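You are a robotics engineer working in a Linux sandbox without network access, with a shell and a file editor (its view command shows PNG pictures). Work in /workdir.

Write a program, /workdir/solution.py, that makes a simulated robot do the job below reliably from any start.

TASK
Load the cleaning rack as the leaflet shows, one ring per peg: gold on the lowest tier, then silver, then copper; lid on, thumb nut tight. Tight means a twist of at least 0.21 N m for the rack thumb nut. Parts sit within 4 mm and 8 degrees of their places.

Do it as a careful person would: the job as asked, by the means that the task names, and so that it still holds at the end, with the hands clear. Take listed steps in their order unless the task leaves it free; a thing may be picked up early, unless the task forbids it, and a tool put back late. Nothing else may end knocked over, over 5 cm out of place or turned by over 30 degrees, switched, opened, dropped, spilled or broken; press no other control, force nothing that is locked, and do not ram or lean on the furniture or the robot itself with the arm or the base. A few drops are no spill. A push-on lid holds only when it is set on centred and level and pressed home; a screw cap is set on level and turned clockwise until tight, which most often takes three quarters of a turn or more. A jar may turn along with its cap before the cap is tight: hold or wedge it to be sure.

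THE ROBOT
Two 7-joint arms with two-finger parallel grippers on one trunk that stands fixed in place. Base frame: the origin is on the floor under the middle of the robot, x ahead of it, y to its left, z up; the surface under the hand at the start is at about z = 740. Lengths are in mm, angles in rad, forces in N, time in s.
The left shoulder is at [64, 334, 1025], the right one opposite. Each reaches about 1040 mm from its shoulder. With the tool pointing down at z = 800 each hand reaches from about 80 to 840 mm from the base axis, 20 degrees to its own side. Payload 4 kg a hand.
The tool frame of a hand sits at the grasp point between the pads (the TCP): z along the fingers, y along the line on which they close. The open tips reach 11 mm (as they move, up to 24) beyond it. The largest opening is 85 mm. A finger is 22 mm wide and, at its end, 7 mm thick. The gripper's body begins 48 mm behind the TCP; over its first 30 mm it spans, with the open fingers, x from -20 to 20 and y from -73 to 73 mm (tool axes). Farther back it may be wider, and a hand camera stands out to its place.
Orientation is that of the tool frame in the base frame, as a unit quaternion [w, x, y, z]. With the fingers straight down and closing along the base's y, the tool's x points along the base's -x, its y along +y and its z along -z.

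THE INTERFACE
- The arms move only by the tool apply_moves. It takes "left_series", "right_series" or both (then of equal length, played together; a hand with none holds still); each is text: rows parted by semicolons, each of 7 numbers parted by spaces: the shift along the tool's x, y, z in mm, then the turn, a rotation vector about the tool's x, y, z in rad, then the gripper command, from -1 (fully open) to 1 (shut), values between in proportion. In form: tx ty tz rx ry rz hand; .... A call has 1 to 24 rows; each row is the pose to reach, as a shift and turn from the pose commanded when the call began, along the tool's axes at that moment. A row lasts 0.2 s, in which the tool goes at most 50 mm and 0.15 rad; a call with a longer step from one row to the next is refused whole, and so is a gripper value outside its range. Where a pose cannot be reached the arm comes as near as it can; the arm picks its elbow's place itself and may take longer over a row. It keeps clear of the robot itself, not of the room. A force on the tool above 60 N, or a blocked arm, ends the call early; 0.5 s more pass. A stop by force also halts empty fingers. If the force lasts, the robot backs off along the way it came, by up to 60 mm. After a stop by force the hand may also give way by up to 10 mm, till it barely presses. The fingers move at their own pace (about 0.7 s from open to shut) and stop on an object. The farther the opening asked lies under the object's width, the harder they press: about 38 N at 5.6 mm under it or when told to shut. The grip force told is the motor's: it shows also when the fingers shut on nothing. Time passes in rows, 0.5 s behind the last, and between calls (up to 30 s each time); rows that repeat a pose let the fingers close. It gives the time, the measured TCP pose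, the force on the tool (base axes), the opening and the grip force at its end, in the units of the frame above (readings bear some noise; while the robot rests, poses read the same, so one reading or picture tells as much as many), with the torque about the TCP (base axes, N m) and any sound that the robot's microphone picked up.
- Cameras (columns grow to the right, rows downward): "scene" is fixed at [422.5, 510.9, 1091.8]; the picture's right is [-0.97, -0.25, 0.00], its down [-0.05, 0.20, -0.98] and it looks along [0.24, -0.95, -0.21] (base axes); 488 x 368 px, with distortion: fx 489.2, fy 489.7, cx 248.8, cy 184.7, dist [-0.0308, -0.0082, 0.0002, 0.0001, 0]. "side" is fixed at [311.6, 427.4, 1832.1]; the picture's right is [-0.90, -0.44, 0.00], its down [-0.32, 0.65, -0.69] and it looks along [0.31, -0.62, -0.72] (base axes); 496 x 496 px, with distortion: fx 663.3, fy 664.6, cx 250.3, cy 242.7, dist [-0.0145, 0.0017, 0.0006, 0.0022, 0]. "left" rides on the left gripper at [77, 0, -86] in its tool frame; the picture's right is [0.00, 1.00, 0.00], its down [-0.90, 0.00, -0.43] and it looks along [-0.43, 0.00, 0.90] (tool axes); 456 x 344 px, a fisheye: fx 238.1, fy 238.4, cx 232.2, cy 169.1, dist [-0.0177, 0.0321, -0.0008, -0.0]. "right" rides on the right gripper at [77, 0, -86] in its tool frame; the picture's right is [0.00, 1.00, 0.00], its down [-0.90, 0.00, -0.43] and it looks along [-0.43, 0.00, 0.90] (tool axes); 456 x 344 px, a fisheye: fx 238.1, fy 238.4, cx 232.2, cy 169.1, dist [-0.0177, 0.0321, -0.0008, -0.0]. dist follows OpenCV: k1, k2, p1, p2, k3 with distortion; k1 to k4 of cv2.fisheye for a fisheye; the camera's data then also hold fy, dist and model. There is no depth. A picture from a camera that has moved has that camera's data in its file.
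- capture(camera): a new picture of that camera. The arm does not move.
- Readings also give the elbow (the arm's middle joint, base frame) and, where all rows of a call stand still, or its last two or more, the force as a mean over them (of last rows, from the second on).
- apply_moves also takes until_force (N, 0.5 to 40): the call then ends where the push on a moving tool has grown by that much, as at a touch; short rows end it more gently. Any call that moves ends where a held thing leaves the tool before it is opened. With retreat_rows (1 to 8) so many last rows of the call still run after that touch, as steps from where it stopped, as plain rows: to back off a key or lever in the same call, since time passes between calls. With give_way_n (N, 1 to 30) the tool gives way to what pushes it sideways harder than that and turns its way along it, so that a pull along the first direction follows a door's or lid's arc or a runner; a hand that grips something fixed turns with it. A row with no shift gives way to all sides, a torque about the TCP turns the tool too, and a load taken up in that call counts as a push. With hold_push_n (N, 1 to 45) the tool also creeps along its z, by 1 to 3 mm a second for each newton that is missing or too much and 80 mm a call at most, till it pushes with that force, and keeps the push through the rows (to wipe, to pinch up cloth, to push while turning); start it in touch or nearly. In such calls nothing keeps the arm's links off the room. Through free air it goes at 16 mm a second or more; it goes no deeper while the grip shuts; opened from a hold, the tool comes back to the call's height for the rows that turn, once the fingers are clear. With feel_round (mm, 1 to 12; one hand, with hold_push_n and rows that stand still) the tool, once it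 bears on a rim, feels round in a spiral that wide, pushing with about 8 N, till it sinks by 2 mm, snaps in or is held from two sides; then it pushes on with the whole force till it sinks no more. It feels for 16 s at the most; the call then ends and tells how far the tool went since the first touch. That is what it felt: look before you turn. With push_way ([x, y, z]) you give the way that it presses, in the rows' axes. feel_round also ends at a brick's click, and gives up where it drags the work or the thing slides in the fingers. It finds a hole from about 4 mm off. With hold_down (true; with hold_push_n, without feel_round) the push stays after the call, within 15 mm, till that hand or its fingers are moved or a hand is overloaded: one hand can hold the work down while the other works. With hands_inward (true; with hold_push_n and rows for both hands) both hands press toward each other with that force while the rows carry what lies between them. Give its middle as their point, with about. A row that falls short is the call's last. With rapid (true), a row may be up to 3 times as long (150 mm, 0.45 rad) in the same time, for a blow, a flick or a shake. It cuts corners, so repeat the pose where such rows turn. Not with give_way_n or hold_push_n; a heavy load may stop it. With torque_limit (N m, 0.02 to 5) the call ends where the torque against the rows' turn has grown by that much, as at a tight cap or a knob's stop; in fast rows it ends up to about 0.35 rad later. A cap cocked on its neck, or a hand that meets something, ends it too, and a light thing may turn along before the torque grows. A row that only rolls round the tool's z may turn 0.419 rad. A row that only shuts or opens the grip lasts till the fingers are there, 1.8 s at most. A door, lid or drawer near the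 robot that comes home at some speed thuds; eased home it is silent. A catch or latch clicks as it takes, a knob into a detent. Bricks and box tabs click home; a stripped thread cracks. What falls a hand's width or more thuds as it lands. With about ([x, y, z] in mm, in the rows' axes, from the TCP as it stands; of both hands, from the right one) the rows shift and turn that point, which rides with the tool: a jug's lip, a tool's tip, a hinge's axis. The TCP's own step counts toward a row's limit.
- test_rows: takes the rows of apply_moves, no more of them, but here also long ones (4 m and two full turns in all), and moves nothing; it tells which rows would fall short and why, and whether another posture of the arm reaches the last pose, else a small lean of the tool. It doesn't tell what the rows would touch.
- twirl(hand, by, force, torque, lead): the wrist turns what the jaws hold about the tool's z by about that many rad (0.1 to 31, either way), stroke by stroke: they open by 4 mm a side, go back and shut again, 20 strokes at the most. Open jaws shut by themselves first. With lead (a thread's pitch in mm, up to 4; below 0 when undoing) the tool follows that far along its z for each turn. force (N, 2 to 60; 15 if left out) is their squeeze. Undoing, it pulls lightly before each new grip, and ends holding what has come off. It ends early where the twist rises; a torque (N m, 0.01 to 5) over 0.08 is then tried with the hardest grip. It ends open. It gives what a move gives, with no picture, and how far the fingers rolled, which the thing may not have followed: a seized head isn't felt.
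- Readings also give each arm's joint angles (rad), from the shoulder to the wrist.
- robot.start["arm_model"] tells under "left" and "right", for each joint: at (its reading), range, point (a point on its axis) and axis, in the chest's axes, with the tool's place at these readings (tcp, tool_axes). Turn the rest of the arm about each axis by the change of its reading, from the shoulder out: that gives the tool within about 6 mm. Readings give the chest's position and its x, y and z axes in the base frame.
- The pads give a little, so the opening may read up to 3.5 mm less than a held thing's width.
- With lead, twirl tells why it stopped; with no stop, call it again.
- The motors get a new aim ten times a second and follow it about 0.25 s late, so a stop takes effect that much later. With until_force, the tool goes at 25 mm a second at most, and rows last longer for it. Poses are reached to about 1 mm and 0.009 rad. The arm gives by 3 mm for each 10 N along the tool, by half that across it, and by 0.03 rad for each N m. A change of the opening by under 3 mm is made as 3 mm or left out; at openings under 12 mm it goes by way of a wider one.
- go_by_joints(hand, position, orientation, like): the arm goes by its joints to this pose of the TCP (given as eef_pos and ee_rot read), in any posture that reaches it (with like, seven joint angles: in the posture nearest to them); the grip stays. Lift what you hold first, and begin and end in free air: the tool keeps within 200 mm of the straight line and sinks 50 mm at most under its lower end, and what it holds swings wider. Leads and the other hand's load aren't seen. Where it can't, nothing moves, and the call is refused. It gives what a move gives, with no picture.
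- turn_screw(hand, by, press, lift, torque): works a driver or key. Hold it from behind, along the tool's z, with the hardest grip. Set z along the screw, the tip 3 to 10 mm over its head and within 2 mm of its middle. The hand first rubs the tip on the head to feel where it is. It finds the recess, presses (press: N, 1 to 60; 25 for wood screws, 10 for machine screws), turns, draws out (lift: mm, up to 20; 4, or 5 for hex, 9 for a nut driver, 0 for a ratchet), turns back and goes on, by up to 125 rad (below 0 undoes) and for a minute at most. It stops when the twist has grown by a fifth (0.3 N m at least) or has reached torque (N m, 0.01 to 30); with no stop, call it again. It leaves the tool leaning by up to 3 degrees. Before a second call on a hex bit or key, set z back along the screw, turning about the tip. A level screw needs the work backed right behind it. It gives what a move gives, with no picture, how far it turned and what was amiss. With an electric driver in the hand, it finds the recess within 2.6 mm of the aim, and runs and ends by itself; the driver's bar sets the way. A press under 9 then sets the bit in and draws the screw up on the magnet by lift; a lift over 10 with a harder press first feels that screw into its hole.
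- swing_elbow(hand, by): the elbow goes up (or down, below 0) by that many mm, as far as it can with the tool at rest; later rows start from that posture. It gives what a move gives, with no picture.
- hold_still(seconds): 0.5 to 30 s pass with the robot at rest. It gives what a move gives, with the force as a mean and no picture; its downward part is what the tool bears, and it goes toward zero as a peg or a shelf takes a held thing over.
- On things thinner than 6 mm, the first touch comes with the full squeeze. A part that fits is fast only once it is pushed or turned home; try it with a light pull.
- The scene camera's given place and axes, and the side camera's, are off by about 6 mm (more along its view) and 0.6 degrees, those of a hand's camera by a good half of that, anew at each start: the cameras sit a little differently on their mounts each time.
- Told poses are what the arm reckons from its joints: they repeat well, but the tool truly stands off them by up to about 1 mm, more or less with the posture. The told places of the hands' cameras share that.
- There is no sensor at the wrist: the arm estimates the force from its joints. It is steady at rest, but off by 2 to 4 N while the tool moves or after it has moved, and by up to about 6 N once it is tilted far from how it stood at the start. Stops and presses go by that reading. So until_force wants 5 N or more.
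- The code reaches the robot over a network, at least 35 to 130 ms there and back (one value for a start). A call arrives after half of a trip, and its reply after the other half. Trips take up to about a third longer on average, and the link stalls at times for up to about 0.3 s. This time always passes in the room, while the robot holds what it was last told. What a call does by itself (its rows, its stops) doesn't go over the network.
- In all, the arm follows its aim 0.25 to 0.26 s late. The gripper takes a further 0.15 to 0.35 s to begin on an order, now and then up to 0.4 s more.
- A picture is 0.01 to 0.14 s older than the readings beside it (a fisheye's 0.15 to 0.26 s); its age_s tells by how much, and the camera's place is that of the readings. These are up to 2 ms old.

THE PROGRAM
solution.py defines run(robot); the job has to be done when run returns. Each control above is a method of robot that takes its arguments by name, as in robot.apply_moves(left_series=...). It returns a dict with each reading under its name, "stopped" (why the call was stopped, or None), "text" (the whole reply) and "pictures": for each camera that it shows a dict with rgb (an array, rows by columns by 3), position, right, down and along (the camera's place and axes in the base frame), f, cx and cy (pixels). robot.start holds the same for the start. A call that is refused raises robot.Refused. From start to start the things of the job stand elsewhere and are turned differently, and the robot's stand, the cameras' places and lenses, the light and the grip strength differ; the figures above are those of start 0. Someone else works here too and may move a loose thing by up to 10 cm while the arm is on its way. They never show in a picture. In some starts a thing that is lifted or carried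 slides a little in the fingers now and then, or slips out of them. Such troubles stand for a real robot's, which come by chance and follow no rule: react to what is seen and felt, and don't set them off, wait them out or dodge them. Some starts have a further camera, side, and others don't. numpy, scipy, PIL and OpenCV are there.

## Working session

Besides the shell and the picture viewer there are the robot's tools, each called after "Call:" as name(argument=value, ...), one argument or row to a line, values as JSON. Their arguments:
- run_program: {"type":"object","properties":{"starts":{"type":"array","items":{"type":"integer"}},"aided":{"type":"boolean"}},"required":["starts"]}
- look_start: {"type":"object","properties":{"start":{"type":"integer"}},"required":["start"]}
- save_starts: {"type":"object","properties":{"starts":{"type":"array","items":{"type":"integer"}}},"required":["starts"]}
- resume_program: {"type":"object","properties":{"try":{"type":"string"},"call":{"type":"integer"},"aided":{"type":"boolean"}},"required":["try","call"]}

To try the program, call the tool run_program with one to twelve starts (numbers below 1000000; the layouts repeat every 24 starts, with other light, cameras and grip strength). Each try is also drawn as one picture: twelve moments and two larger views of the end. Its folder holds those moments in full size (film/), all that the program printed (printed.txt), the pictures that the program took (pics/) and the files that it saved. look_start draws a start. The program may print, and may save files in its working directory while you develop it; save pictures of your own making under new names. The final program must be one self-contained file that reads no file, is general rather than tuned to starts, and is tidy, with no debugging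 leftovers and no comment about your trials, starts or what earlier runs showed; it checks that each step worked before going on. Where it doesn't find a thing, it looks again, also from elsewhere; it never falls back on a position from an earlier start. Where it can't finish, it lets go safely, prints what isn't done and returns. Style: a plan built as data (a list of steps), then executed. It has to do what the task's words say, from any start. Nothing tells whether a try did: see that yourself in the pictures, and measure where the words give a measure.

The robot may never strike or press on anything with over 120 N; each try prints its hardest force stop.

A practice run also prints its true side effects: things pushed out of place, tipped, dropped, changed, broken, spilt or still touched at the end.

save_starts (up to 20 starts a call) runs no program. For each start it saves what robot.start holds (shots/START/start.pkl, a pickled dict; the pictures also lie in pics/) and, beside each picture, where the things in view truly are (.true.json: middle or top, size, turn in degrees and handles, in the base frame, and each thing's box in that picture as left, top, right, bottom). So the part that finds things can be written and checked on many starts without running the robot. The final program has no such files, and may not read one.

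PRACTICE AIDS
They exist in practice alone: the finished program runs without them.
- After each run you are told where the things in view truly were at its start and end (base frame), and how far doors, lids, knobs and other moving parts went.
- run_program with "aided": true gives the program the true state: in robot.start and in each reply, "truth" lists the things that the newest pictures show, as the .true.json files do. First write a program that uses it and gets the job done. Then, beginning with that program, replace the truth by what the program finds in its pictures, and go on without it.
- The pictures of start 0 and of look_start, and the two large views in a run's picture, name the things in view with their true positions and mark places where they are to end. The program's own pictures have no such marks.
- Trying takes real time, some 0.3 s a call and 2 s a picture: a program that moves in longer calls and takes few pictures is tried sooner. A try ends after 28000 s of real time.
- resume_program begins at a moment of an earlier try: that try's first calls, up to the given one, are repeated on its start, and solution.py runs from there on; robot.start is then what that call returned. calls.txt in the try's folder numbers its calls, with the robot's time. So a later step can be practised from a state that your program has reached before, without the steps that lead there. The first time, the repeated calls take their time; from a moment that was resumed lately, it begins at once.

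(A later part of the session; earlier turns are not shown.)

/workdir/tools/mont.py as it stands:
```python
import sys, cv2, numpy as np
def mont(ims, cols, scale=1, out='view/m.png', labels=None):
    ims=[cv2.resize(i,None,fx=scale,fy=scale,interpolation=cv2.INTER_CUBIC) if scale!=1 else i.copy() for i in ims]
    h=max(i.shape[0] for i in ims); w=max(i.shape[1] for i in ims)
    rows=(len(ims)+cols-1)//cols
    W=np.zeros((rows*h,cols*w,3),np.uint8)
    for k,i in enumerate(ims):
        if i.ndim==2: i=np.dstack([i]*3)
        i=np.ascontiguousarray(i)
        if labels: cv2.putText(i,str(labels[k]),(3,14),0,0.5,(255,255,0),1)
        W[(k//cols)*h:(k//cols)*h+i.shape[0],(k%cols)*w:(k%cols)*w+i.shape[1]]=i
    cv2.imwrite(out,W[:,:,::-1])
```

View /workdir/view/m.png

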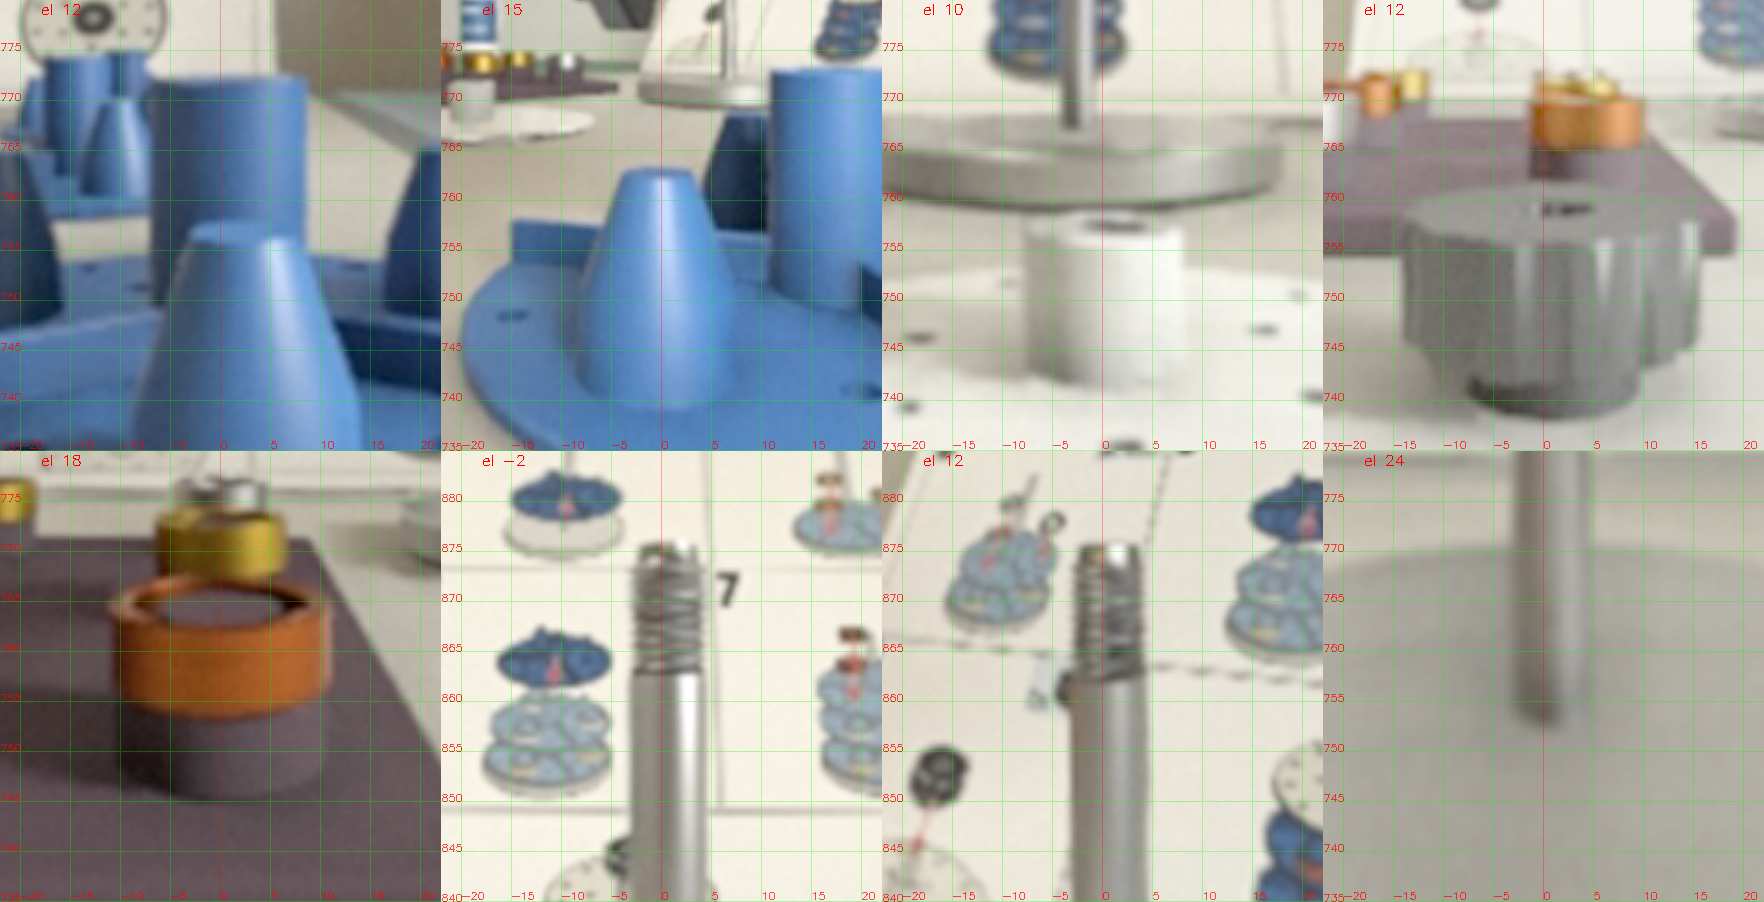

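View /workdir/view/a.png

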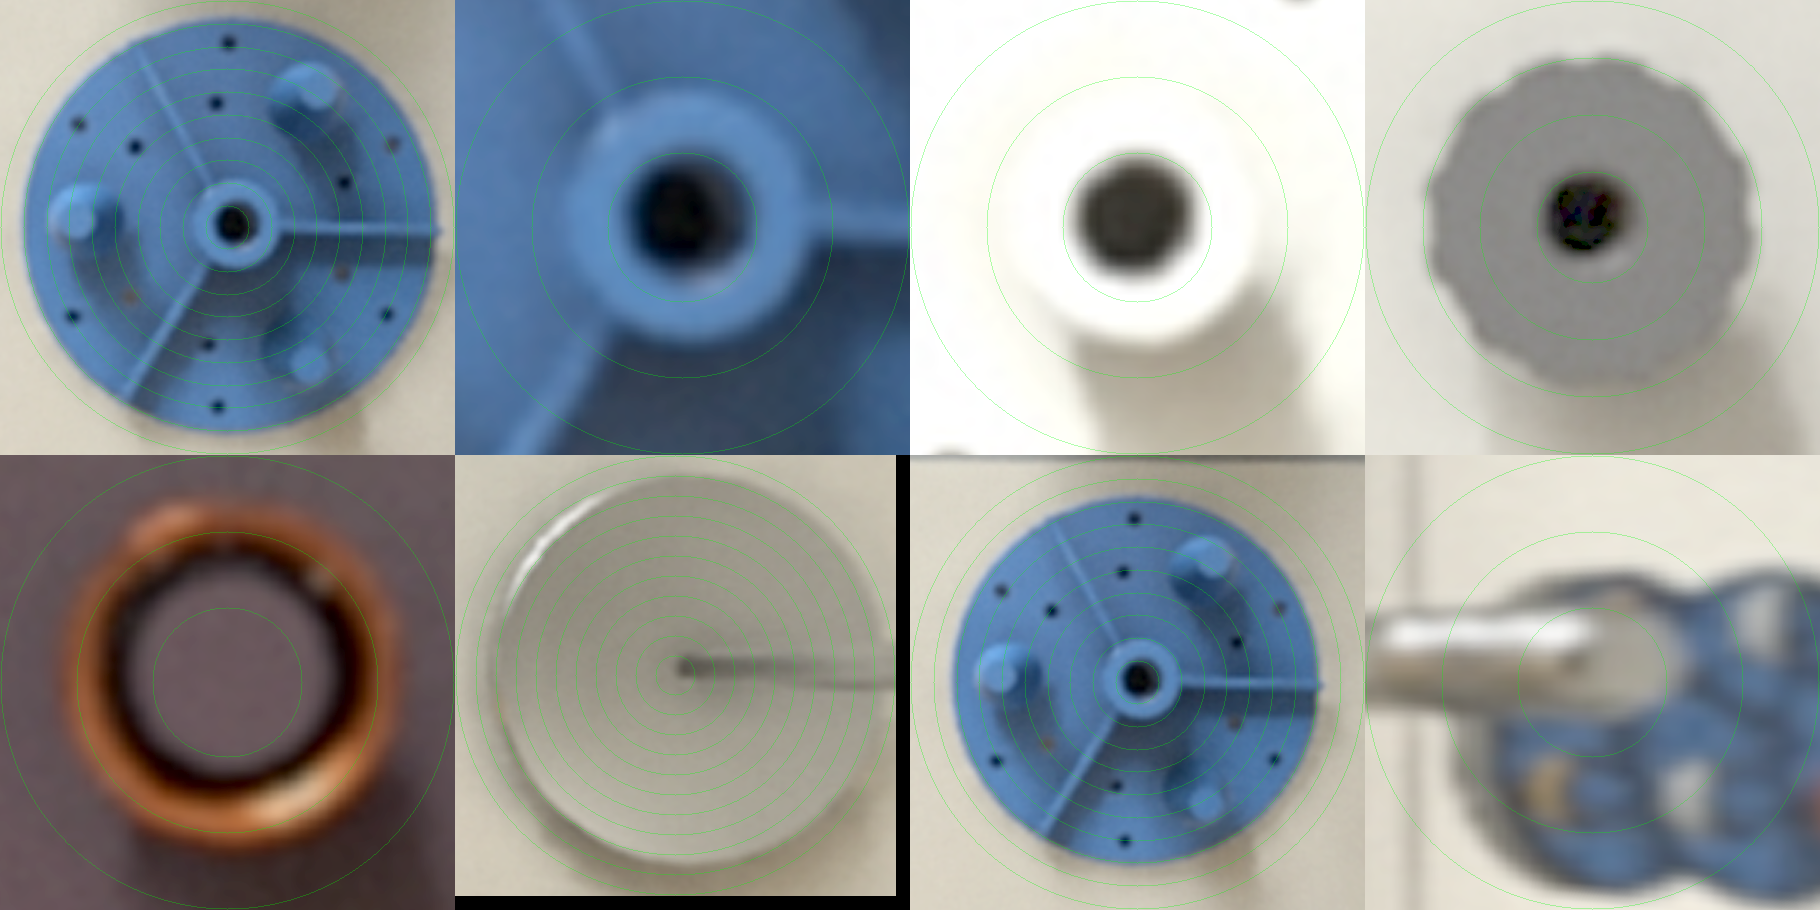

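```bash
cd /workdir; cat > tools/base.py <<'E'
import time, pickle
import numpy as np, cv2
from scipy.spatial.transform import Rotation as Rot

def rotvec(v): return Rot.from_rotvec(v).as_matrix()
def logrot(R): return Rot.from_matrix(R).as_rotvec()
def attitude(heading, lean):
    return rotvec([0, 0, heading]) @ rotvec([0, -lean, 0]) @ np.diag([1.0, -1.0, -1.0])
CAM = np.array([77., 0, -86]); SHOULDER = np.array([62., -334, 1025])
def radial(p): return np.arctan2(p[1] - SHOULDER[1], p[0] - SHOULDER[0])
def deg(a): return np.radians(a)
np.set_printoptions(precision=2, suppress=True, linewidth=200)
class Arm:
    def __init__(s, robot, side):
        s.robot, s.side = robot, side
        s.grip = -1.0; s.log = []
        s.take(robot.start)
    def take(s, r):
        s.last = r
        s.p = np.array(r[s.side + '_eef_pos'], float)
        w, x, y, z = r[s.side + '_ee_rot']
        s.R = Rot.from_quat([x, y, z, w]).as_matrix()
        s.f = np.array(r[s.side + '_contact_force'], float)
        s.m = np.array(r[s.side + '_moment'], float)
        s.w = r[s.side + '_gripper_width']; s.q = np.array(r[s.side + '_joint angles'])
        return r
    def rows(s, p, R, grip, step=40, turn=0.13, hold=0):
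        d = s.R.T @ (np.asarray(p, float) - s.p); w = logrot(s.R.T @ R)
        n = max(1, int(np.ceil(max(np.linalg.norm(d) / step, np.linalg.norm(w) / turn))))
        return [np.r_[d * k / n, w * k / n, grip] for k in list(range(1, n + 1)) + [n] * hold]
    def send(s, rows, **kw):
        txt = '; '.join(' '.join('%.4f' % v for v in r) for r in rows)
        return s.take(s.robot.apply_moves(**{s.side + '_series': txt}, **kw))
    def go(s, p=None, R=None, grip=None, step=40, hold=0, tag=None, **kw):
        p = s.p if p is None else p; R = s.R if R is None else R
        if grip is not None: s.grip = grip
        t = s.last['clock']
        while True:
            rows = s.rows(p, R, s.grip, step, hold=hold)
            r = s.send(rows[:24], **kw)
            if len(rows) <= 24 or r['stopped']: break
        if tag: print('%-8s dt %.1f n %d err' % (tag, r['clock'] - t, len(rows)), s.p - p, np.degrees(logrot(s.R @ R.T)), 'q', s.q, 'f', s.f, 'w', s.w, r['stopped'] or '')
        return r
    def look(s, tag=''):
        r = s.take(s.robot.capture(camera=s.side))
        pic = r['pictures'][s.side]
        s.log.append(dict(tag=tag, pic=pic, p=s.p.copy(), R=s.R.copy(), w=s.w, truth=r.get('truth')))
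        return pic
    def cam_to(s, C, heading, lean, **kw):
        R = attitude(heading, lean)
        return s.go(np.array(C, float) - R @ CAM, R, **kw)
    def save(s): pickle.dump(s.log, open('log.pkl', 'wb'))
    def flip(s):
        s.go([520, -420, 1000], attitude(deg(-90), 0), tag='flip')
        s.go([520, -420, 1000], attitude(0, 0), tag='flip')
def things(r, name): return [t for t in r['truth'] if name in t['name']]
E
cat > tools/ex3.py <<'E'

def run(robot):
    A = Arm(robot, 'right')
    A.flip()
    for y in (-520, -380, -240):
        A.cam_to([660, y, 1110], 0, deg(25), hold=2, tag='survey'); A.look('survey')
    T = {}
    for r in [robot.start] + A.log:
        for t in r['truth']: T[(t['name'], tuple(t['centre']))] = t
    T = list(T.values()); get = lambda n: [np.array(t['centre']) for t in T if n in t['name']]
    st = get('stand')[0]
    def over(tag, c, z, dh=0, lean=40):
        A.cam_to([c[0], c[1], z], radial(c) + deg(dh), deg(lean), hold=2, tag=tag); A.look(tag)
    over('stand', st, 1040); over('stand', st, 1030, 50); over('stand', st, 1030, -50); over('stand', st + [-70, 0, 0], 1030)
    for c in get('tier'): over('tier', c, 1030)
    c = min(get('tier'), key=lambda c: c[0]); over('tier', c, 1030)
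    for dh, lean, z in ((0, 40, 930), (60, 30, 930), (-60, 30, 930), (0, 15, 930)):
        if np.linalg.norm((c - st)[:2]) > 150: over('tierlow', c, z, dh, lean)
    over('tier', c, 1030)
    for n in ('lid', 'nut'):
        c = get(n)[0]; over(n, c, 1030)
        if c[0] < 660:
            over(n + 'low', c, 920); over(n, c, 1030)
    c = np.mean(get('ring'), 0); over('pad', c, 1030); over('pad', c, 960); over('padlow', c + [0, 50, 0], 925); over('padlow', c + [-55, 0, 0], 925)
    A.save()
E
cat tools/base.py tools/ex3.py > solution.py
```

```text
(no output)
```

Call:
run_program(
  starts=[4],
  aided=true,
)

```text
start 4: the program crashed; ended at 8 s after 4 calls; force stops 0; side effects: none; picture: runs/006_start4/film.png
truly, at the start (base frame, mm): cleaning rack stand middle [782.0, -315.0, 807.0], turned 100.0 degrees; peg tier middle [539.0, -540.0, 756.0], turned 131.0 degrees; plain gold ring middle [640.0, -128.0, 760.0], turned -90.0 degrees; plain gold ring middle [695.0, -232.0, 760.0], turned -90.0 degrees; plain gold ring middle [730.0, -176.0, 756.0], turned -93.0 degrees; peg tier middle [687.0, -446.0, 756.0], turned -72.0 degrees; plain silver ring middle [640.0, -180.0, 760.0], turned -90.0 degrees; plain silver ring middle [695.0, -128.0, 760.0], turned -90.0 degrees; plain silver ring middle [750.0, -232.0, 760.0], turned -90.0 degrees; peg tier middle [820.0, -495.0, 756.0], turned -40.0 degrees; plain copper ring middle [640.0, -232.0, 760.0], turned -90.0 degrees; plain copper ring middle [695.0, -180.0, 760.0], turned -90.0 degrees; plain copper ring middle [750.0, -128.0, 760.0], turned -90.0 degrees; rack lid middle [538.0, -312.0, 749.0], turned -62.0 degrees; rack thumb nut middle [551.0, -196.0, 749.0], turned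 115.0 degrees; rouge bar middle [585.0, -15.0, 767.0], turned -96.0 degrees
truly, at the end (base frame, mm): cleaning rack stand middle [782.0, -315.0, 807.0], turned 100.0 degrees; peg tier middle [539.0, -540.0, 756.0], turned 131.0 degrees; plain gold ring middle [640.0, -128.0, 760.0], turned -90.0 degrees; plain gold ring middle [695.0, -232.0, 760.0], turned -90.0 degrees; plain gold ring middle [730.0, -176.0, 756.0], turned -93.0 degrees; peg tier middle [687.0, -446.0, 756.0], turned -72.0 degrees; plain silver ring middle [640.0, -180.0, 760.0], turned -90.0 degrees; plain silver ring middle [695.0, -128.0, 760.0], turned -90.0 degrees; plain silver ring middle [750.0, -232.0, 760.0], turned -90.0 degrees; peg tier middle [820.0, -495.0, 756.0], turned -40.0 degrees; plain copper ring middle [640.0, -232.0, 760.0], turned -90.0 degrees; plain copper ring middle [695.0, -180.0, 760.0], turned -90.0 degrees; plain copper ring middle [750.0, -128.0, 760.0], turned -90.0 degrees; rack lid middle [538.0, -312.0, 749.0], turned -62.0 degrees; rack thumb nut middle [551.0, -196.0, 749.0], turned 115.0 degrees; transformer cover middle [565.0, -670.0, 766.0], turned -90.0 degrees
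flip     dt 3.1 n 13 err [0.8 0.9 0. ] [-0.08  0.41  0.16] q [ 0.06  0.43  0.39  1.48 -0.16  1.27 -1.23] f [-1.3 -0.4  0.3] w 85.2 
flip     dt 3.2 n 13 err [-0.8 -0.4  0.1] [ 0.11 -0.23 -0.11] q [-0.17  0.41  0.04  1.48 -0.02  1.24  0.21] f [-0.1  1.2  0.6] w 85.2 
survey   dt 1.8 n 6 err [-0.16  0.    0.38] [-0.14 -0.18  0.09] q [-0.43  0.46 -0.02  1.52 -0.23  0.78  0.55] f [0.3 0.9 0.2] w 85.2 
Traceback (most recent call last):
  File "solution.py", line 62, in run
    A.cam_to([660, y, 1110], 0, deg(25), hold=2, tag='survey'); A.look('survey')
                                                                ~~~~~~^^^^^^^^^^
  File "solution.py", line 45, in look
    r = s.take(s.robot.capture(camera=s.side))
  File "solution.py", line 20, in take
    s.p = np.array(r[s.side + '_eef_pos'], float)
                   ~^^^^^^^^^^^^^^^^^^^^^
KeyError: 'right_eef_pos'
```

```bash
cd /workdir; sed -i 's/r = s.take(s.robot.capture(camera=s.side))/r = s.robot.capture(camera=s.side)/' tools/base.py; cat tools/base.py tools/ex3.py > solution.py
```

```text
(no output)
```

Call:
run_program(
  starts=[4],
  aided=true,
)

```text
start 4: the program ran to its end; ended at 61 s after 54 calls; force stops 0; side effects: none; picture: runs/007_start4/film.png
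truly, at the start (base frame, mm): cleaning rack stand middle [782.0, -315.0, 807.0], turned 100.0 degrees; peg tier middle [539.0, -540.0, 756.0], turned 131.0 degrees; plain gold ring middle [640.0, -128.0, 760.0], turned -90.0 degrees; plain gold ring middle [695.0, -232.0, 760.0], turned -90.0 degrees; plain gold ring middle [730.0, -176.0, 756.0], turned -93.0 degrees; peg tier middle [687.0, -446.0, 756.0], turned -72.0 degrees; plain silver ring middle [640.0, -180.0, 760.0], turned -90.0 degrees; plain silver ring middle [695.0, -128.0, 760.0], turned -90.0 degrees; plain silver ring middle [750.0, -232.0, 760.0], turned -90.0 degrees; peg tier middle [820.0, -495.0, 756.0], turned -40.0 degrees; plain copper ring middle [640.0, -232.0, 760.0], turned -90.0 degrees; plain copper ring middle [695.0, -180.0, 760.0], turned -90.0 degrees; plain copper ring middle [750.0, -128.0, 760.0], turned -90.0 degrees; rack lid middle [538.0, -312.0, 749.0], turned -62.0 degrees; rack thumb nut middle [551.0, -196.0, 749.0], turned 115.0 degrees; rouge bar middle [585.0, -15.0, 767.0], turned -96.0 degrees
truly, at the end (base frame, mm): cleaning rack stand middle [782.0, -315.0, 807.0], turned 100.0 degrees; peg tier middle [539.0, -540.0, 756.0], turned 131.0 degrees; plain gold ring middle [640.0, -128.0, 760.0], turned -90.0 degrees; plain gold ring middle [695.0, -232.0, 760.0], turned -90.0 degrees; plain gold ring middle [730.0, -176.0, 756.0], turned -93.0 degrees; peg tier middle [687.0, -446.0, 756.0], turned -72.0 degrees; plain silver ring middle [640.0, -180.0, 760.0], turned -90.0 degrees; plain silver ring middle [695.0, -128.0, 760.0], turned -90.0 degrees; plain silver ring middle [750.0, -232.0, 760.0], turned -90.0 degrees; peg tier middle [820.0, -495.0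, 756.0], turned -40.0 degrees; plain copper ring middle [640.0, -232.0, 760.0], turned -90.0 degrees; plain copper ring middle [695.0, -180.0, 760.0], turned -90.0 degrees; plain copper ring middle [750.0, -128.0, 760.0], turned -90.0 degrees; rack lid middle [538.0, -312.0, 749.0], turned -62.0 degrees; rack thumb nut middle [551.0, -196.0, 749.0], turned 115.0 degrees; rouge bar middle [670.0, -15.0, 767.0], turned -81.0 degrees
 [-0.4   0.37  0.02  2.21  0.11 -0.13 -0.1 ] f [0.5 1.7 1.6] w 85.2 
tier     dt 2.0 n 7 err [0.15 0.35 0.37] [-0.14 -0.13  0.11] q [-0.2   0.56 -0.02  1.84  0.1   0.04 -0.08] f [-0.8  1.8  2.1] w 85.2 
tier     dt 1.8 n 6 err [-0.18 -1.27 -0.33] [ 0.3   0.   -0.23] q [-0.25  0.82 -0.06  1.3   0.08  0.33 -0.06] f [-0.9 -0.1  1.1] w 85.2 
tier     dt 2.6 n 10 err [0.2  0.33 0.47] [-0.03  0.14  0.25] q [-0.42  0.37  0.    2.2   0.1  -0.13 -0.08] f [0.3 2.  1.8] w 85.2 
tierlow  dt 1.6 n 5 err [-0.4  -0.57 -0.33] [ 0.01  0.09 -0.23] q [-0.38  0.65  0.05  2.28  0.06 -0.49 -0.06] f [0.  1.5 1. ] w 85.2 
tierlow  dt 2.9 n 11 err [ 0.5  -0.47  0.88] [-0.07  0.06  0.03] q [-1.41  1.16 -1.23  1.77  0.89  0.73  0.62] f [ 0.3 -0.8  0.9] w 85.2 
tierlow  dt 4.4 n 19 err [0.44 0.88 0.08] [-0.13 -0.15  0.03] q [ 0.46  0.86  0.84  1.83 -0.19  0.51 -1.17] f [0.  0.8 2.8] w 85.2 
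tierlow  dt 2.8 n 11 err [-0.45 -1.06 -0.5 ] [0.39 0.02 0.13] q [-0.46  0.54 -0.05  2.01  0.06  0.34 -0.04] f [ 0.9  0.4 -0.1] w 85.2 
tier     dt 1.8 n 6 err [ 0.5   1.23 -0.03] [-0.27  0.08  0.18] q [-0.4   0.37  0.01  2.21  0.06 -0.13 -0.05] f [ 0.1 -0.3  1.2] w 85.2 
lid      dt 2.2 n 8 err [ 0.7  -0.13  0.67] [ 0.04  0.23 -0.43] q [ 0.01  0.3  -0.03  2.33 -0.02 -0.18  0.03] f [0.5 0.9 1. ] w 85.2 
lidlow   dt 1.6 n 5 err [ 0.4   0.07 -0.53] [-0.1  -0.24 -0.  ] q [ 0.01  0.67 -0.02  2.43 -0.01 -0.66  0.03] f [0.  1.5 1.3] w 85.2 
lid      dt 1.7 n 5 err [-0.2  -0.13  0.27] [ 0.11 -0.13  0.08] q [-0.01  0.3  -0.05  2.34  0.   -0.2   0.02] f [1.3 0.8 0. ] w 85.2 
nut      dt 1.6 n 5 err [ 0.07 -0.39  0.07] [ 0.03 -0.16  0.03] q [ 0.21  0.35 -0.05  2.25 -0.04 -0.15  0.06] f [0.  1.2 1. ] w 85.2 
nutlow   dt 1.6 n 5 err [-0.13 -0.49 -0.33] [-0.02  0.2   0.03] q [ 0.21  0.68 -0.05  2.33 -0.03 -0.56  0.06] f [0.6 1.9 0. ] w 85.2 
nut      dt 1.6 n 5 err [-0.73  0.31  0.57] [-0.01  0.09  0.02] q [ 0.22  0.35 -0.05  2.25 -0.05 -0.14  0.07] f [ 0.7 -0.1  1.3] w 85.2 
pad      dt 1.8 n 6 err [ 0.32  0.34 -0.23] [-0.04 -0.09  0.17] q [ 0.22  0.58 -0.01  1.8  -0.04  0.07  0.06] f [-0.1 -1.1  0.8] w 85.2 
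pad      dt 1.4 n 4 err [ 0.12 -0.36 -0.63] [-0.01 -0.05  0.05] q [ 0.21  0.71 -0.03  1.85 -0.04 -0.12  0.06] f [-0.4  0.3  1.3] w 85.2 
padlow   dt 1.4 n 4 err [-0.05  0.2   0.77] [ 0.19  0.15 -0.37] q [ 0.29  0.8  -0.02  1.81 -0.05 -0.16  0.06] f [-0.2 -0.2 -0.4] w 85.2 
padlow   dt 1.4 n 4 err [ 0.   -0.18  0.17] [-0.14 -0.14  0.21] q [ 0.22  0.73 -0.04  2.04 -0.03 -0.33  0.06] f [0.5 1.  1. ] w 85.2
```

```bash
cd /workdir; d=$(ls -d runs/* | tail -1); head -22 $d/printed.txt; python3 -c "
import pickle,sys; sys.path.insert(0,'tools')
from mont import *
L=pickle.load(open('$d/log.pkl','rb'))
I=[0,1,3,4,6,10,13,15,17,20,21,22]
mont([L[i]['pic']['rgb'] for i in I if i<len(L)],4,1,labels=[L[i]['tag'] for i in I if i<len(L)])
"
```

```text
flip     dt 3.1 n 13 err [0.8 0.9 0. ] [-0.08  0.41  0.16] q [ 0.06  0.43  0.39  1.48 -0.16  1.27 -1.23] f [-1.3 -0.4  0.3] w 85.2 
flip     dt 3.2 n 13 err [-0.8 -0.4  0.1] [ 0.11 -0.23 -0.11] q [-0.17  0.41  0.04  1.48 -0.02  1.24  0.21] f [-0.1  1.2  0.6] w 85.2 
survey   dt 1.8 n 6 err [-0.16  0.    0.38] [-0.14 -0.18  0.09] q [-0.43  0.46 -0.02  1.52 -0.23  0.78  0.55] f [0.3 0.9 0.2] w 85.2 
survey   dt 1.7 n 6 err [-0.16 -0.3   0.18] [ 0.02 -0.07 -0.11] q [-0.1   0.38  0.03  1.64 -0.1   0.69  0.18] f [-0.1  0.1  0.6] w 85.2 
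survey   dt 1.9 n 6 err [0.74 0.6  0.18] [ 0.02 -0.07 -0.11] q [ 0.27  0.39  0.1   1.62  0.07  0.7  -0.23] f [0.1 1.1 0.1] w 85.2 
stand    dt 2.0 n 7 err [ 0.1  -0.1  -0.53] [0.13 0.34 0.12] q [ 0.    0.69 -0.02  1.51  0.01  0.24  0.01] f [-0.7  1.2  0.7] w 85.2 
stand    dt 2.4 n 9 err [-0.19 -0.5  -0.13] [ 0.02 -0.4  -0.08] q [-0.59  1.06 -0.87  1.11  0.16  0.81  1.02] f [-1.3  0.7  0.3] w 85.2 
stand    dt 3.8 n 16 err [0.46 0.73 0.17] [-0.06  0.18  0.2 ] q [ 0.65  1.01  0.87  1.15 -0.15  0.81 -0.99] f [0.2 1.2 2.4] w 85.2 
stand    dt 2.4 n 9 err [-0.8  -0.09  0.47] [-0.08 -0.13 -0.12] q [ 0.01  0.58 -0.02  1.79  0.08  0.07 -0.07] f [0.5 0.2 1. ] w 85.2 
tier     dt 2.6 n 10 err [ 0.1   0.33 -0.43] [-0.06  0.15  0.  ] q [-0.4   0.37  0.02  2.21  0.11 -0.13 -0.1 ] f [0.5 1.7 1.6] w 85.2 
tier     dt 2.0 n 7 err [0.15 0.35 0.37] [-0.14 -0.13  0.11] q [-0.2   0.56 -0.02  1.84  0.1   0.04 -0.08] f [-0.8  1.8  2.1] w 85.2 
tier     dt 1.8 n 6 err [-0.18 -1.27 -0.33] [ 0.3   0.   -0.23] q [-0.25  0.82 -0.06  1.3   0.08  0.33 -0.06] f [-0.9 -0.1  1.1] w 85.2 
tier     dt 2.6 n 10 err [0.2  0.33 0.47] [-0.03  0.14  0.25] q [-0.42  0.37  0.    2.2   0.1  -0.13 -0.08] f [0.3 2.  1.8] w 85.2 
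tierlow  dt 1.6 n 5 err [-0.4  -0.57 -0.33] [ 0.01  0.09 -0.23] q [-0.38  0.65  0.05  2.28  0.06 -0.49 -0.06] f [0.  1.5 1. ] w 85.2 
tierlow  dt 2.9 n 11 err [ 0.5  -0.47  0.88] [-0.07  0.06  0.03] q [-1.41  1.16 -1.23  1.77  0.89  0.73  0.62] f [ 0.3 -0.8  0.9] w 85.2 
tierlow  dt 4.4 n 19 err [0.44 0.88 0.08] [-0.13 -0.15  0.03] q [ 0.46  0.86  0.84  1.83 -0.19  0.51 -1.17] f [0.  0.8 2.8] w 85.2 
tierlow  dt 2.8 n 11 err [-0.45 -1.06 -0.5 ] [0.39 0.02 0.13] q [-0.46  0.54 -0.05  2.01  0.06  0.34 -0.04] f [ 0.9  0.4 -0.1] w 85.2 
tier     dt 1.8 n 6 err [ 0.5   1.23 -0.03] [-0.27  0.08  0.18] q [-0.4   0.37  0.01  2.21  0.06 -0.13 -0.05] f [ 0.1 -0.3  1.2] w 85.2 
lid      dt 2.2 n 8 err [ 0.7  -0.13  0.67] [ 0.04  0.23 -0.43] q [ 0.01  0.3  -0.03  2.33 -0.02 -0.18  0.03] f [0.5 0.9 1. ] w 85.2 
lidlow   dt 1.6 n 5 err [ 0.4   0.07 -0.53] [-0.1  -0.24 -0.  ] q [ 0.01  0.67 -0.02  2.43 -0.01 -0.66  0.03] f [0.  1.5 1.3] w 85.2 
lid      dt 1.7 n 5 err [-0.2  -0.13  0.27] [ 0.11 -0.13  0.08] q [-0.01  0.3  -0.05  2.34  0.   -0.2   0.02] f [1.3 0.8 0. ] w 85.2 
nut      dt 1.6 n 5 err [ 0.07 -0.39  0.07] [ 0.03 -0.16  0.03] q [ 0.21  0.35 -0.05  2.25 -0.04 -0.15  0.06] f [0.  1.2 1. ] w 85.2 
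```

View /workdir/view/m.png

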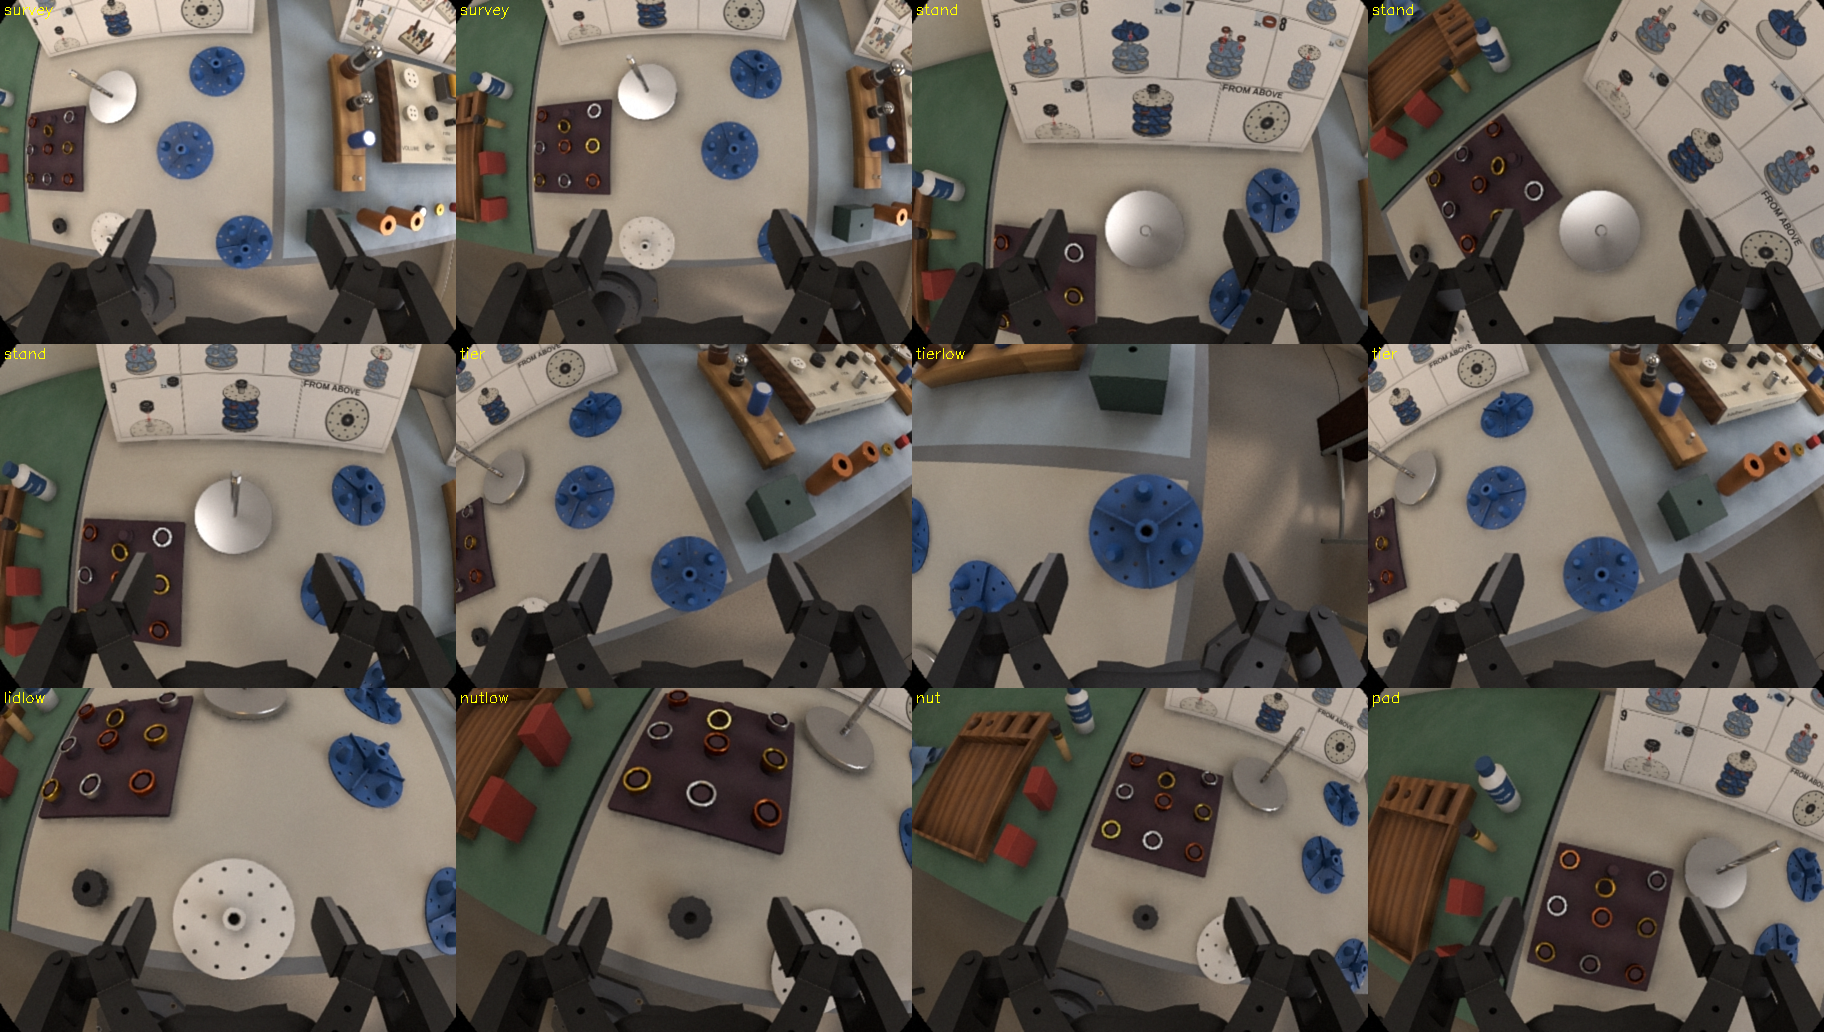

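```bash
cd /workdir; sed -i 's/^def run(robot):/def run(robot):\n    import sys; sys.stdout = open("out.txt", "w", buffering=1)/' tools/ex3.py; cat tools/base.py tools/ex3.py > solution.py
```

```text
(no output)
```

Call:
run_program(
  starts=[15,13,7,5],
  aided=true,
)

```text
start 15: the program ran to its end; ended at 60 s after 54 calls; force stops 0; side effects: none; picture: runs/008_start15/film.png
truly, at the start (base frame, mm): cleaning rack stand middle [743.0, -402.0, 807.0], turned -65.0 degrees; peg tier middle [558.0, -532.0, 756.0], turned 14.0 degrees; plain gold ring middle [640.0, -178.0, 760.0], turned -90.0 degrees; plain gold ring middle [695.0, -282.0, 760.0], turned -86.0 degrees; plain gold ring middle [750.0, -230.0, 760.0], turned -90.0 degrees; peg tier middle [690.0, -552.0, 756.0], turned -73.0 degrees; plain silver ring middle [640.0, -230.0, 760.0], turned -90.0 degrees; plain silver ring middle [695.0, -178.0, 760.0], turned -90.0 degrees; plain silver ring middle [750.0, -282.0, 760.0], turned -90.0 degrees; peg tier middle [820.0, -545.0, 756.0], turned -40.0 degrees; plain copper ring middle [640.0, -282.0, 760.0], turned -90.0 degrees; plain copper ring middle [695.0, -230.0, 760.0], turned -90.0 degrees; plain copper ring middle [749.0, -178.0, 760.0], turned -95.0 degrees; rack lid middle [558.0, -380.0, 749.0], turned 156.0 degrees; rack thumb nut middle [528.0, -172.0, 749.0], turned 179.0 degrees; transformer cover middle [565.0, -720.0, 766.0], turned -90.0 degrees
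truly, at the end (base frame, mm): cleaning rack stand middle [743.0, -402.0, 807.0], turned -65.0 degrees; peg tier middle [558.0, -532.0, 756.0], turned 14.0 degrees; plain gold ring middle [640.0, -178.0, 760.0], turned -90.0 degrees; plain gold ring middle [695.0, -282.0, 760.0], turned -86.0 degrees; plain gold ring middle [750.0, -230.0, 760.0], turned -90.0 degrees; peg tier middle [690.0, -552.0, 756.0], turned -73.0 degrees; plain silver ring middle [640.0, -230.0, 760.0], turned -90.0 degrees; plain silver ring middle [695.0, -178.0, 760.0], turned -90.0 degrees; plain silver ring middle [750.0, -282.0, 760.0], turned -90.0 degrees; peg tier middle [820.0, -545.0, 756.0], turned -40.0 degrees; plain copper ring middle [640.0, -282.0, 760.0], turned -90.0 degrees; plain copper ring middle [695.0, -230.0, 760.0], turned -90.0 degrees; plain copper ring middle [749.0, -178.0, 760.0], turned -95.0 degrees; rack lid middle [558.0, -380.0, 749.0], turned 156.0 degrees; rack thumb nut middle [528.0, -172.0, 749.0], turned 179.0 degrees; rouge bar middle [670.0, -65.0, 767.0], turned -81.0 degrees

start 13: the program ran to its end; ended at 62 s after 50 calls; force stops 0; side effects: none; picture: runs/008_start13/film.png
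truly, at the start (base frame, mm): cleaning rack stand middle [685.0, -403.0, 807.0], turned 157.0 degrees; peg tier middle [571.0, -584.0, 756.0], turned 18.0 degrees; plain gold ring middle [640.0, -178.0, 760.0], turned -90.0 degrees; plain gold ring middle [695.0, -282.0, 760.0], turned -90.0 degrees; plain gold ring middle [750.0, -230.0, 760.0], turned -90.0 degrees; peg tier middle [705.0, -545.0, 756.0], turned -65.0 degrees; plain silver ring middle [640.0, -230.0, 760.0], turned -90.0 degrees; plain silver ring middle [696.0, -177.0, 760.0], turned -93.0 degrees; plain silver ring middle [750.0, -282.0, 760.0], turned -90.0 degrees; peg tier middle [829.0, -559.0, 756.0], turned 3.0 degrees; plain copper ring middle [640.0, -282.0, 760.0], turned -90.0 degrees; plain copper ring middle [695.0, -230.0, 760.0], turned -90.0 degrees; plain copper ring middle [750.0, -178.0, 760.0], turned -90.0 degrees; rack lid middle [544.0, -221.0, 749.0], turned -165.0 degrees; rack thumb nut middle [808.0, -421.0, 749.0], turned -111.0 degrees; rouge bar middle [585.0, -65.0, 767.0], turned -96.0 degrees
truly, at the end (base frame, mm): cleaning rack stand middle [750.0, -380.0, 807.0], turned 157.0 degrees; peg tier middle [571.0, -584.0, 756.0], turned 18.0 degrees; plain gold ring middle [640.0, -178.0, 760.0], turned -90.0 degrees; plain gold ring middle [695.0, -282.0, 760.0], turned -90.0 degrees; plain gold ring middle [750.0, -230.0, 760.0], turned -90.0 degrees; peg tier middle [705.0, -545.0, 756.0], turned -65.0 degrees; plain silver ring middle [640.0, -230.0, 760.0], turned -90.0 degrees; plain silver ring middle [696.0, -177.0, 760.0], turned -93.0 degrees; plain silver ring middle [750.0, -282.0, 760.0], turned -90.0 degrees; peg tier middle [829.0, -559.0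, 756.0], turned 3.0 degrees; plain copper ring middle [640.0, -282.0, 760.0], turned -90.0 degrees; plain copper ring middle [695.0, -230.0, 760.0], turned -90.0 degrees; plain copper ring middle [750.0, -178.0, 760.0], turned -90.0 degrees; rack lid middle [544.0, -221.0, 749.0], turned -165.0 degrees; rack thumb nut middle [808.0, -421.0, 749.0], turned -111.0 degrees; rouge bar middle [670.0, -65.0, 767.0], turned -81.0 degrees

start 7: the program ran to its end; ended at 59 s after 50 calls; force stops 0; side effects: none; picture: runs/008_start7/film.png
truly, at the start (base frame, mm): cleaning rack stand middle [676.0, -356.0, 807.0], turned -100.0 degrees; peg tier middle [556.0, -538.0, 756.0], turned -142.0 degrees; plain gold ring middle [640.0, -128.0, 760.0], turned -90.0 degrees; plain gold ring middle [695.0, -232.0, 760.0], turned -90.0 degrees; plain gold ring middle [749.0, -180.0, 760.0], turned -121.0 degrees; peg tier middle [692.0, -487.0, 756.0], turned -72.0 degrees; plain silver ring middle [640.0, -180.0, 760.0], turned -90.0 degrees; plain silver ring middle [695.0, -128.0, 760.0], turned -90.0 degrees; plain silver ring middle [750.0, -232.0, 760.0], turned -90.0 degrees; peg tier middle [820.0, -495.0, 756.0], turned -40.0 degrees; plain copper ring middle [640.0, -232.0, 760.0], turned -90.0 degrees; plain copper ring middle [695.0, -180.0, 760.0], turned -90.0 degrees; plain copper ring middle [750.0, -130.0, 760.0], turned -99.0 degrees; rack lid middle [539.0, -341.0, 749.0], turned 19.0 degrees; rack thumb nut middle [841.0, -263.0, 749.0], turned -113.0 degrees; transformer cover middle [565.0, -670.0, 766.0], turned -90.0 degrees
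truly, at the end (base frame, mm): cleaning rack stand middle [676.0, -356.0, 807.0], turned -100.0 degrees; peg tier middle [556.0, -538.0, 756.0], turned -142.0 degrees; plain gold ring middle [640.0, -128.0, 760.0], turned -90.0 degrees; plain gold ring middle [695.0, -232.0, 760.0], turned -90.0 degrees; plain gold ring middle [749.0, -180.0, 760.0], turned -121.0 degrees; peg tier middle [692.0, -487.0, 756.0], turned -72.0 degrees; plain silver ring middle [640.0, -180.0, 760.0], turned -90.0 degrees; plain silver ring middle [695.0, -128.0, 760.0], turned -90.0 degrees; plain silver ring middle [750.0, -232.0, 760.0], turned -90.0 degrees; peg tier middle [820.0, -495.0, 756.0], turned -40.0 degrees; plain copper ring middle [640.0, -232.0, 760.0], turned -90.0 degrees; plain copper ring middle [695.0, -180.0, 760.0], turned -90.0 degrees; plain copper ring middle [750.0, -130.0, 760.0], turned -99.0 degrees; rack lid middle [555.0, -397.0, 749.0], turned 19.0 degrees; rack thumb nut middle [841.0, -263.0, 749.0], turned -113.0 degrees; rouge bar middle [670.0, -15.0, 767.0], turned -81.0 degrees

start 5: the program ran to its end; ended at 66 s after 54 calls; force stops 0; side effects: none; picture: runs/008_start5/film.png
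truly, at the start (base frame, mm): cleaning rack stand middle [690.0, -449.0, 807.0], turned -7.0 degrees; peg tier middle [567.0, -646.0, 756.0], turned -51.0 degrees; plain gold ring middle [640.0, -228.0, 760.0], turned -90.0 degrees; plain gold ring middle [695.0, -332.0, 760.0], turned -90.0 degrees; plain gold ring middle [750.0, -280.0, 760.0], turned -90.0 degrees; peg tier middle [808.0, -469.0, 756.0], turned -90.0 degrees; plain silver ring middle [640.0, -280.0, 760.0], turned -90.0 degrees; plain silver ring middle [695.0, -228.0, 760.0], turned -90.0 degrees; plain silver ring middle [750.0, -332.0, 760.0], turned -90.0 degrees; peg tier middle [762.0, -648.0, 756.0], turned 20.0 degrees; plain copper ring middle [640.0, -332.0, 760.0], turned -90.0 degrees; plain copper ring middle [695.0, -279.0, 760.0], turned -88.0 degrees; plain copper ring middle [751.0, -228.0, 760.0], turned -87.0 degrees; rack lid middle [571.0, -448.0, 749.0], turned 6.0 degrees; rack thumb nut middle [566.0, -236.0, 749.0], turned 60.0 degrees; rouge bar middle [585.0, -115.0, 767.0], turned -96.0 degrees
truly, at the end (base frame, mm): cleaning rack stand middle [690.0, -449.0, 807.0], turned -7.0 degrees; peg tier middle [567.0, -646.0, 756.0], turned -51.0 degrees; plain gold ring middle [640.0, -228.0, 760.0], turned -90.0 degrees; plain gold ring middle [695.0, -332.0, 760.0], turned -90.0 degrees; plain gold ring middle [750.0, -280.0, 760.0], turned -90.0 degrees; peg tier middle [808.0, -469.0, 756.0], turned -90.0 degrees; plain silver ring middle [640.0, -280.0, 760.0], turned -90.0 degrees; plain silver ring middle [695.0, -228.0, 760.0], turned -90.0 degrees; plain silver ring middle [750.0, -332.0, 760.0], turned -90.0 degrees; peg tier middle [762.0, -648.0,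 756.0], turned 20.0 degrees; plain copper ring middle [640.0, -332.0, 760.0], turned -90.0 degrees; plain copper ring middle [695.0, -279.0, 760.0], turned -88.0 degrees; plain copper ring middle [751.0, -228.0, 760.0], turned -87.0 degrees; rack lid middle [571.0, -448.0, 749.0], turned 6.0 degrees; rack thumb nut middle [566.0, -236.0, 749.0], turned 60.0 degrees; rouge bar middle [670.0, -115.0, 767.0], turned -81.0 degrees
```

```bash
cd /workdir; python3 -c "
import pickle,sys,glob; sys.path.insert(0,'tools')
from mont import *
ims=[]
for d in sorted(glob.glob('runs/*'))[-4:]:
    L=pickle.load(open(d+'/log.pkl','rb')); print(d)
    ims+=[L[i]['pic']['rgb'] for i in [1,3,6,-2]]
mont(ims,4,1)
"
```

```text
runs/008_start13
runs/008_start15
runs/008_start5
runs/008_start7
```

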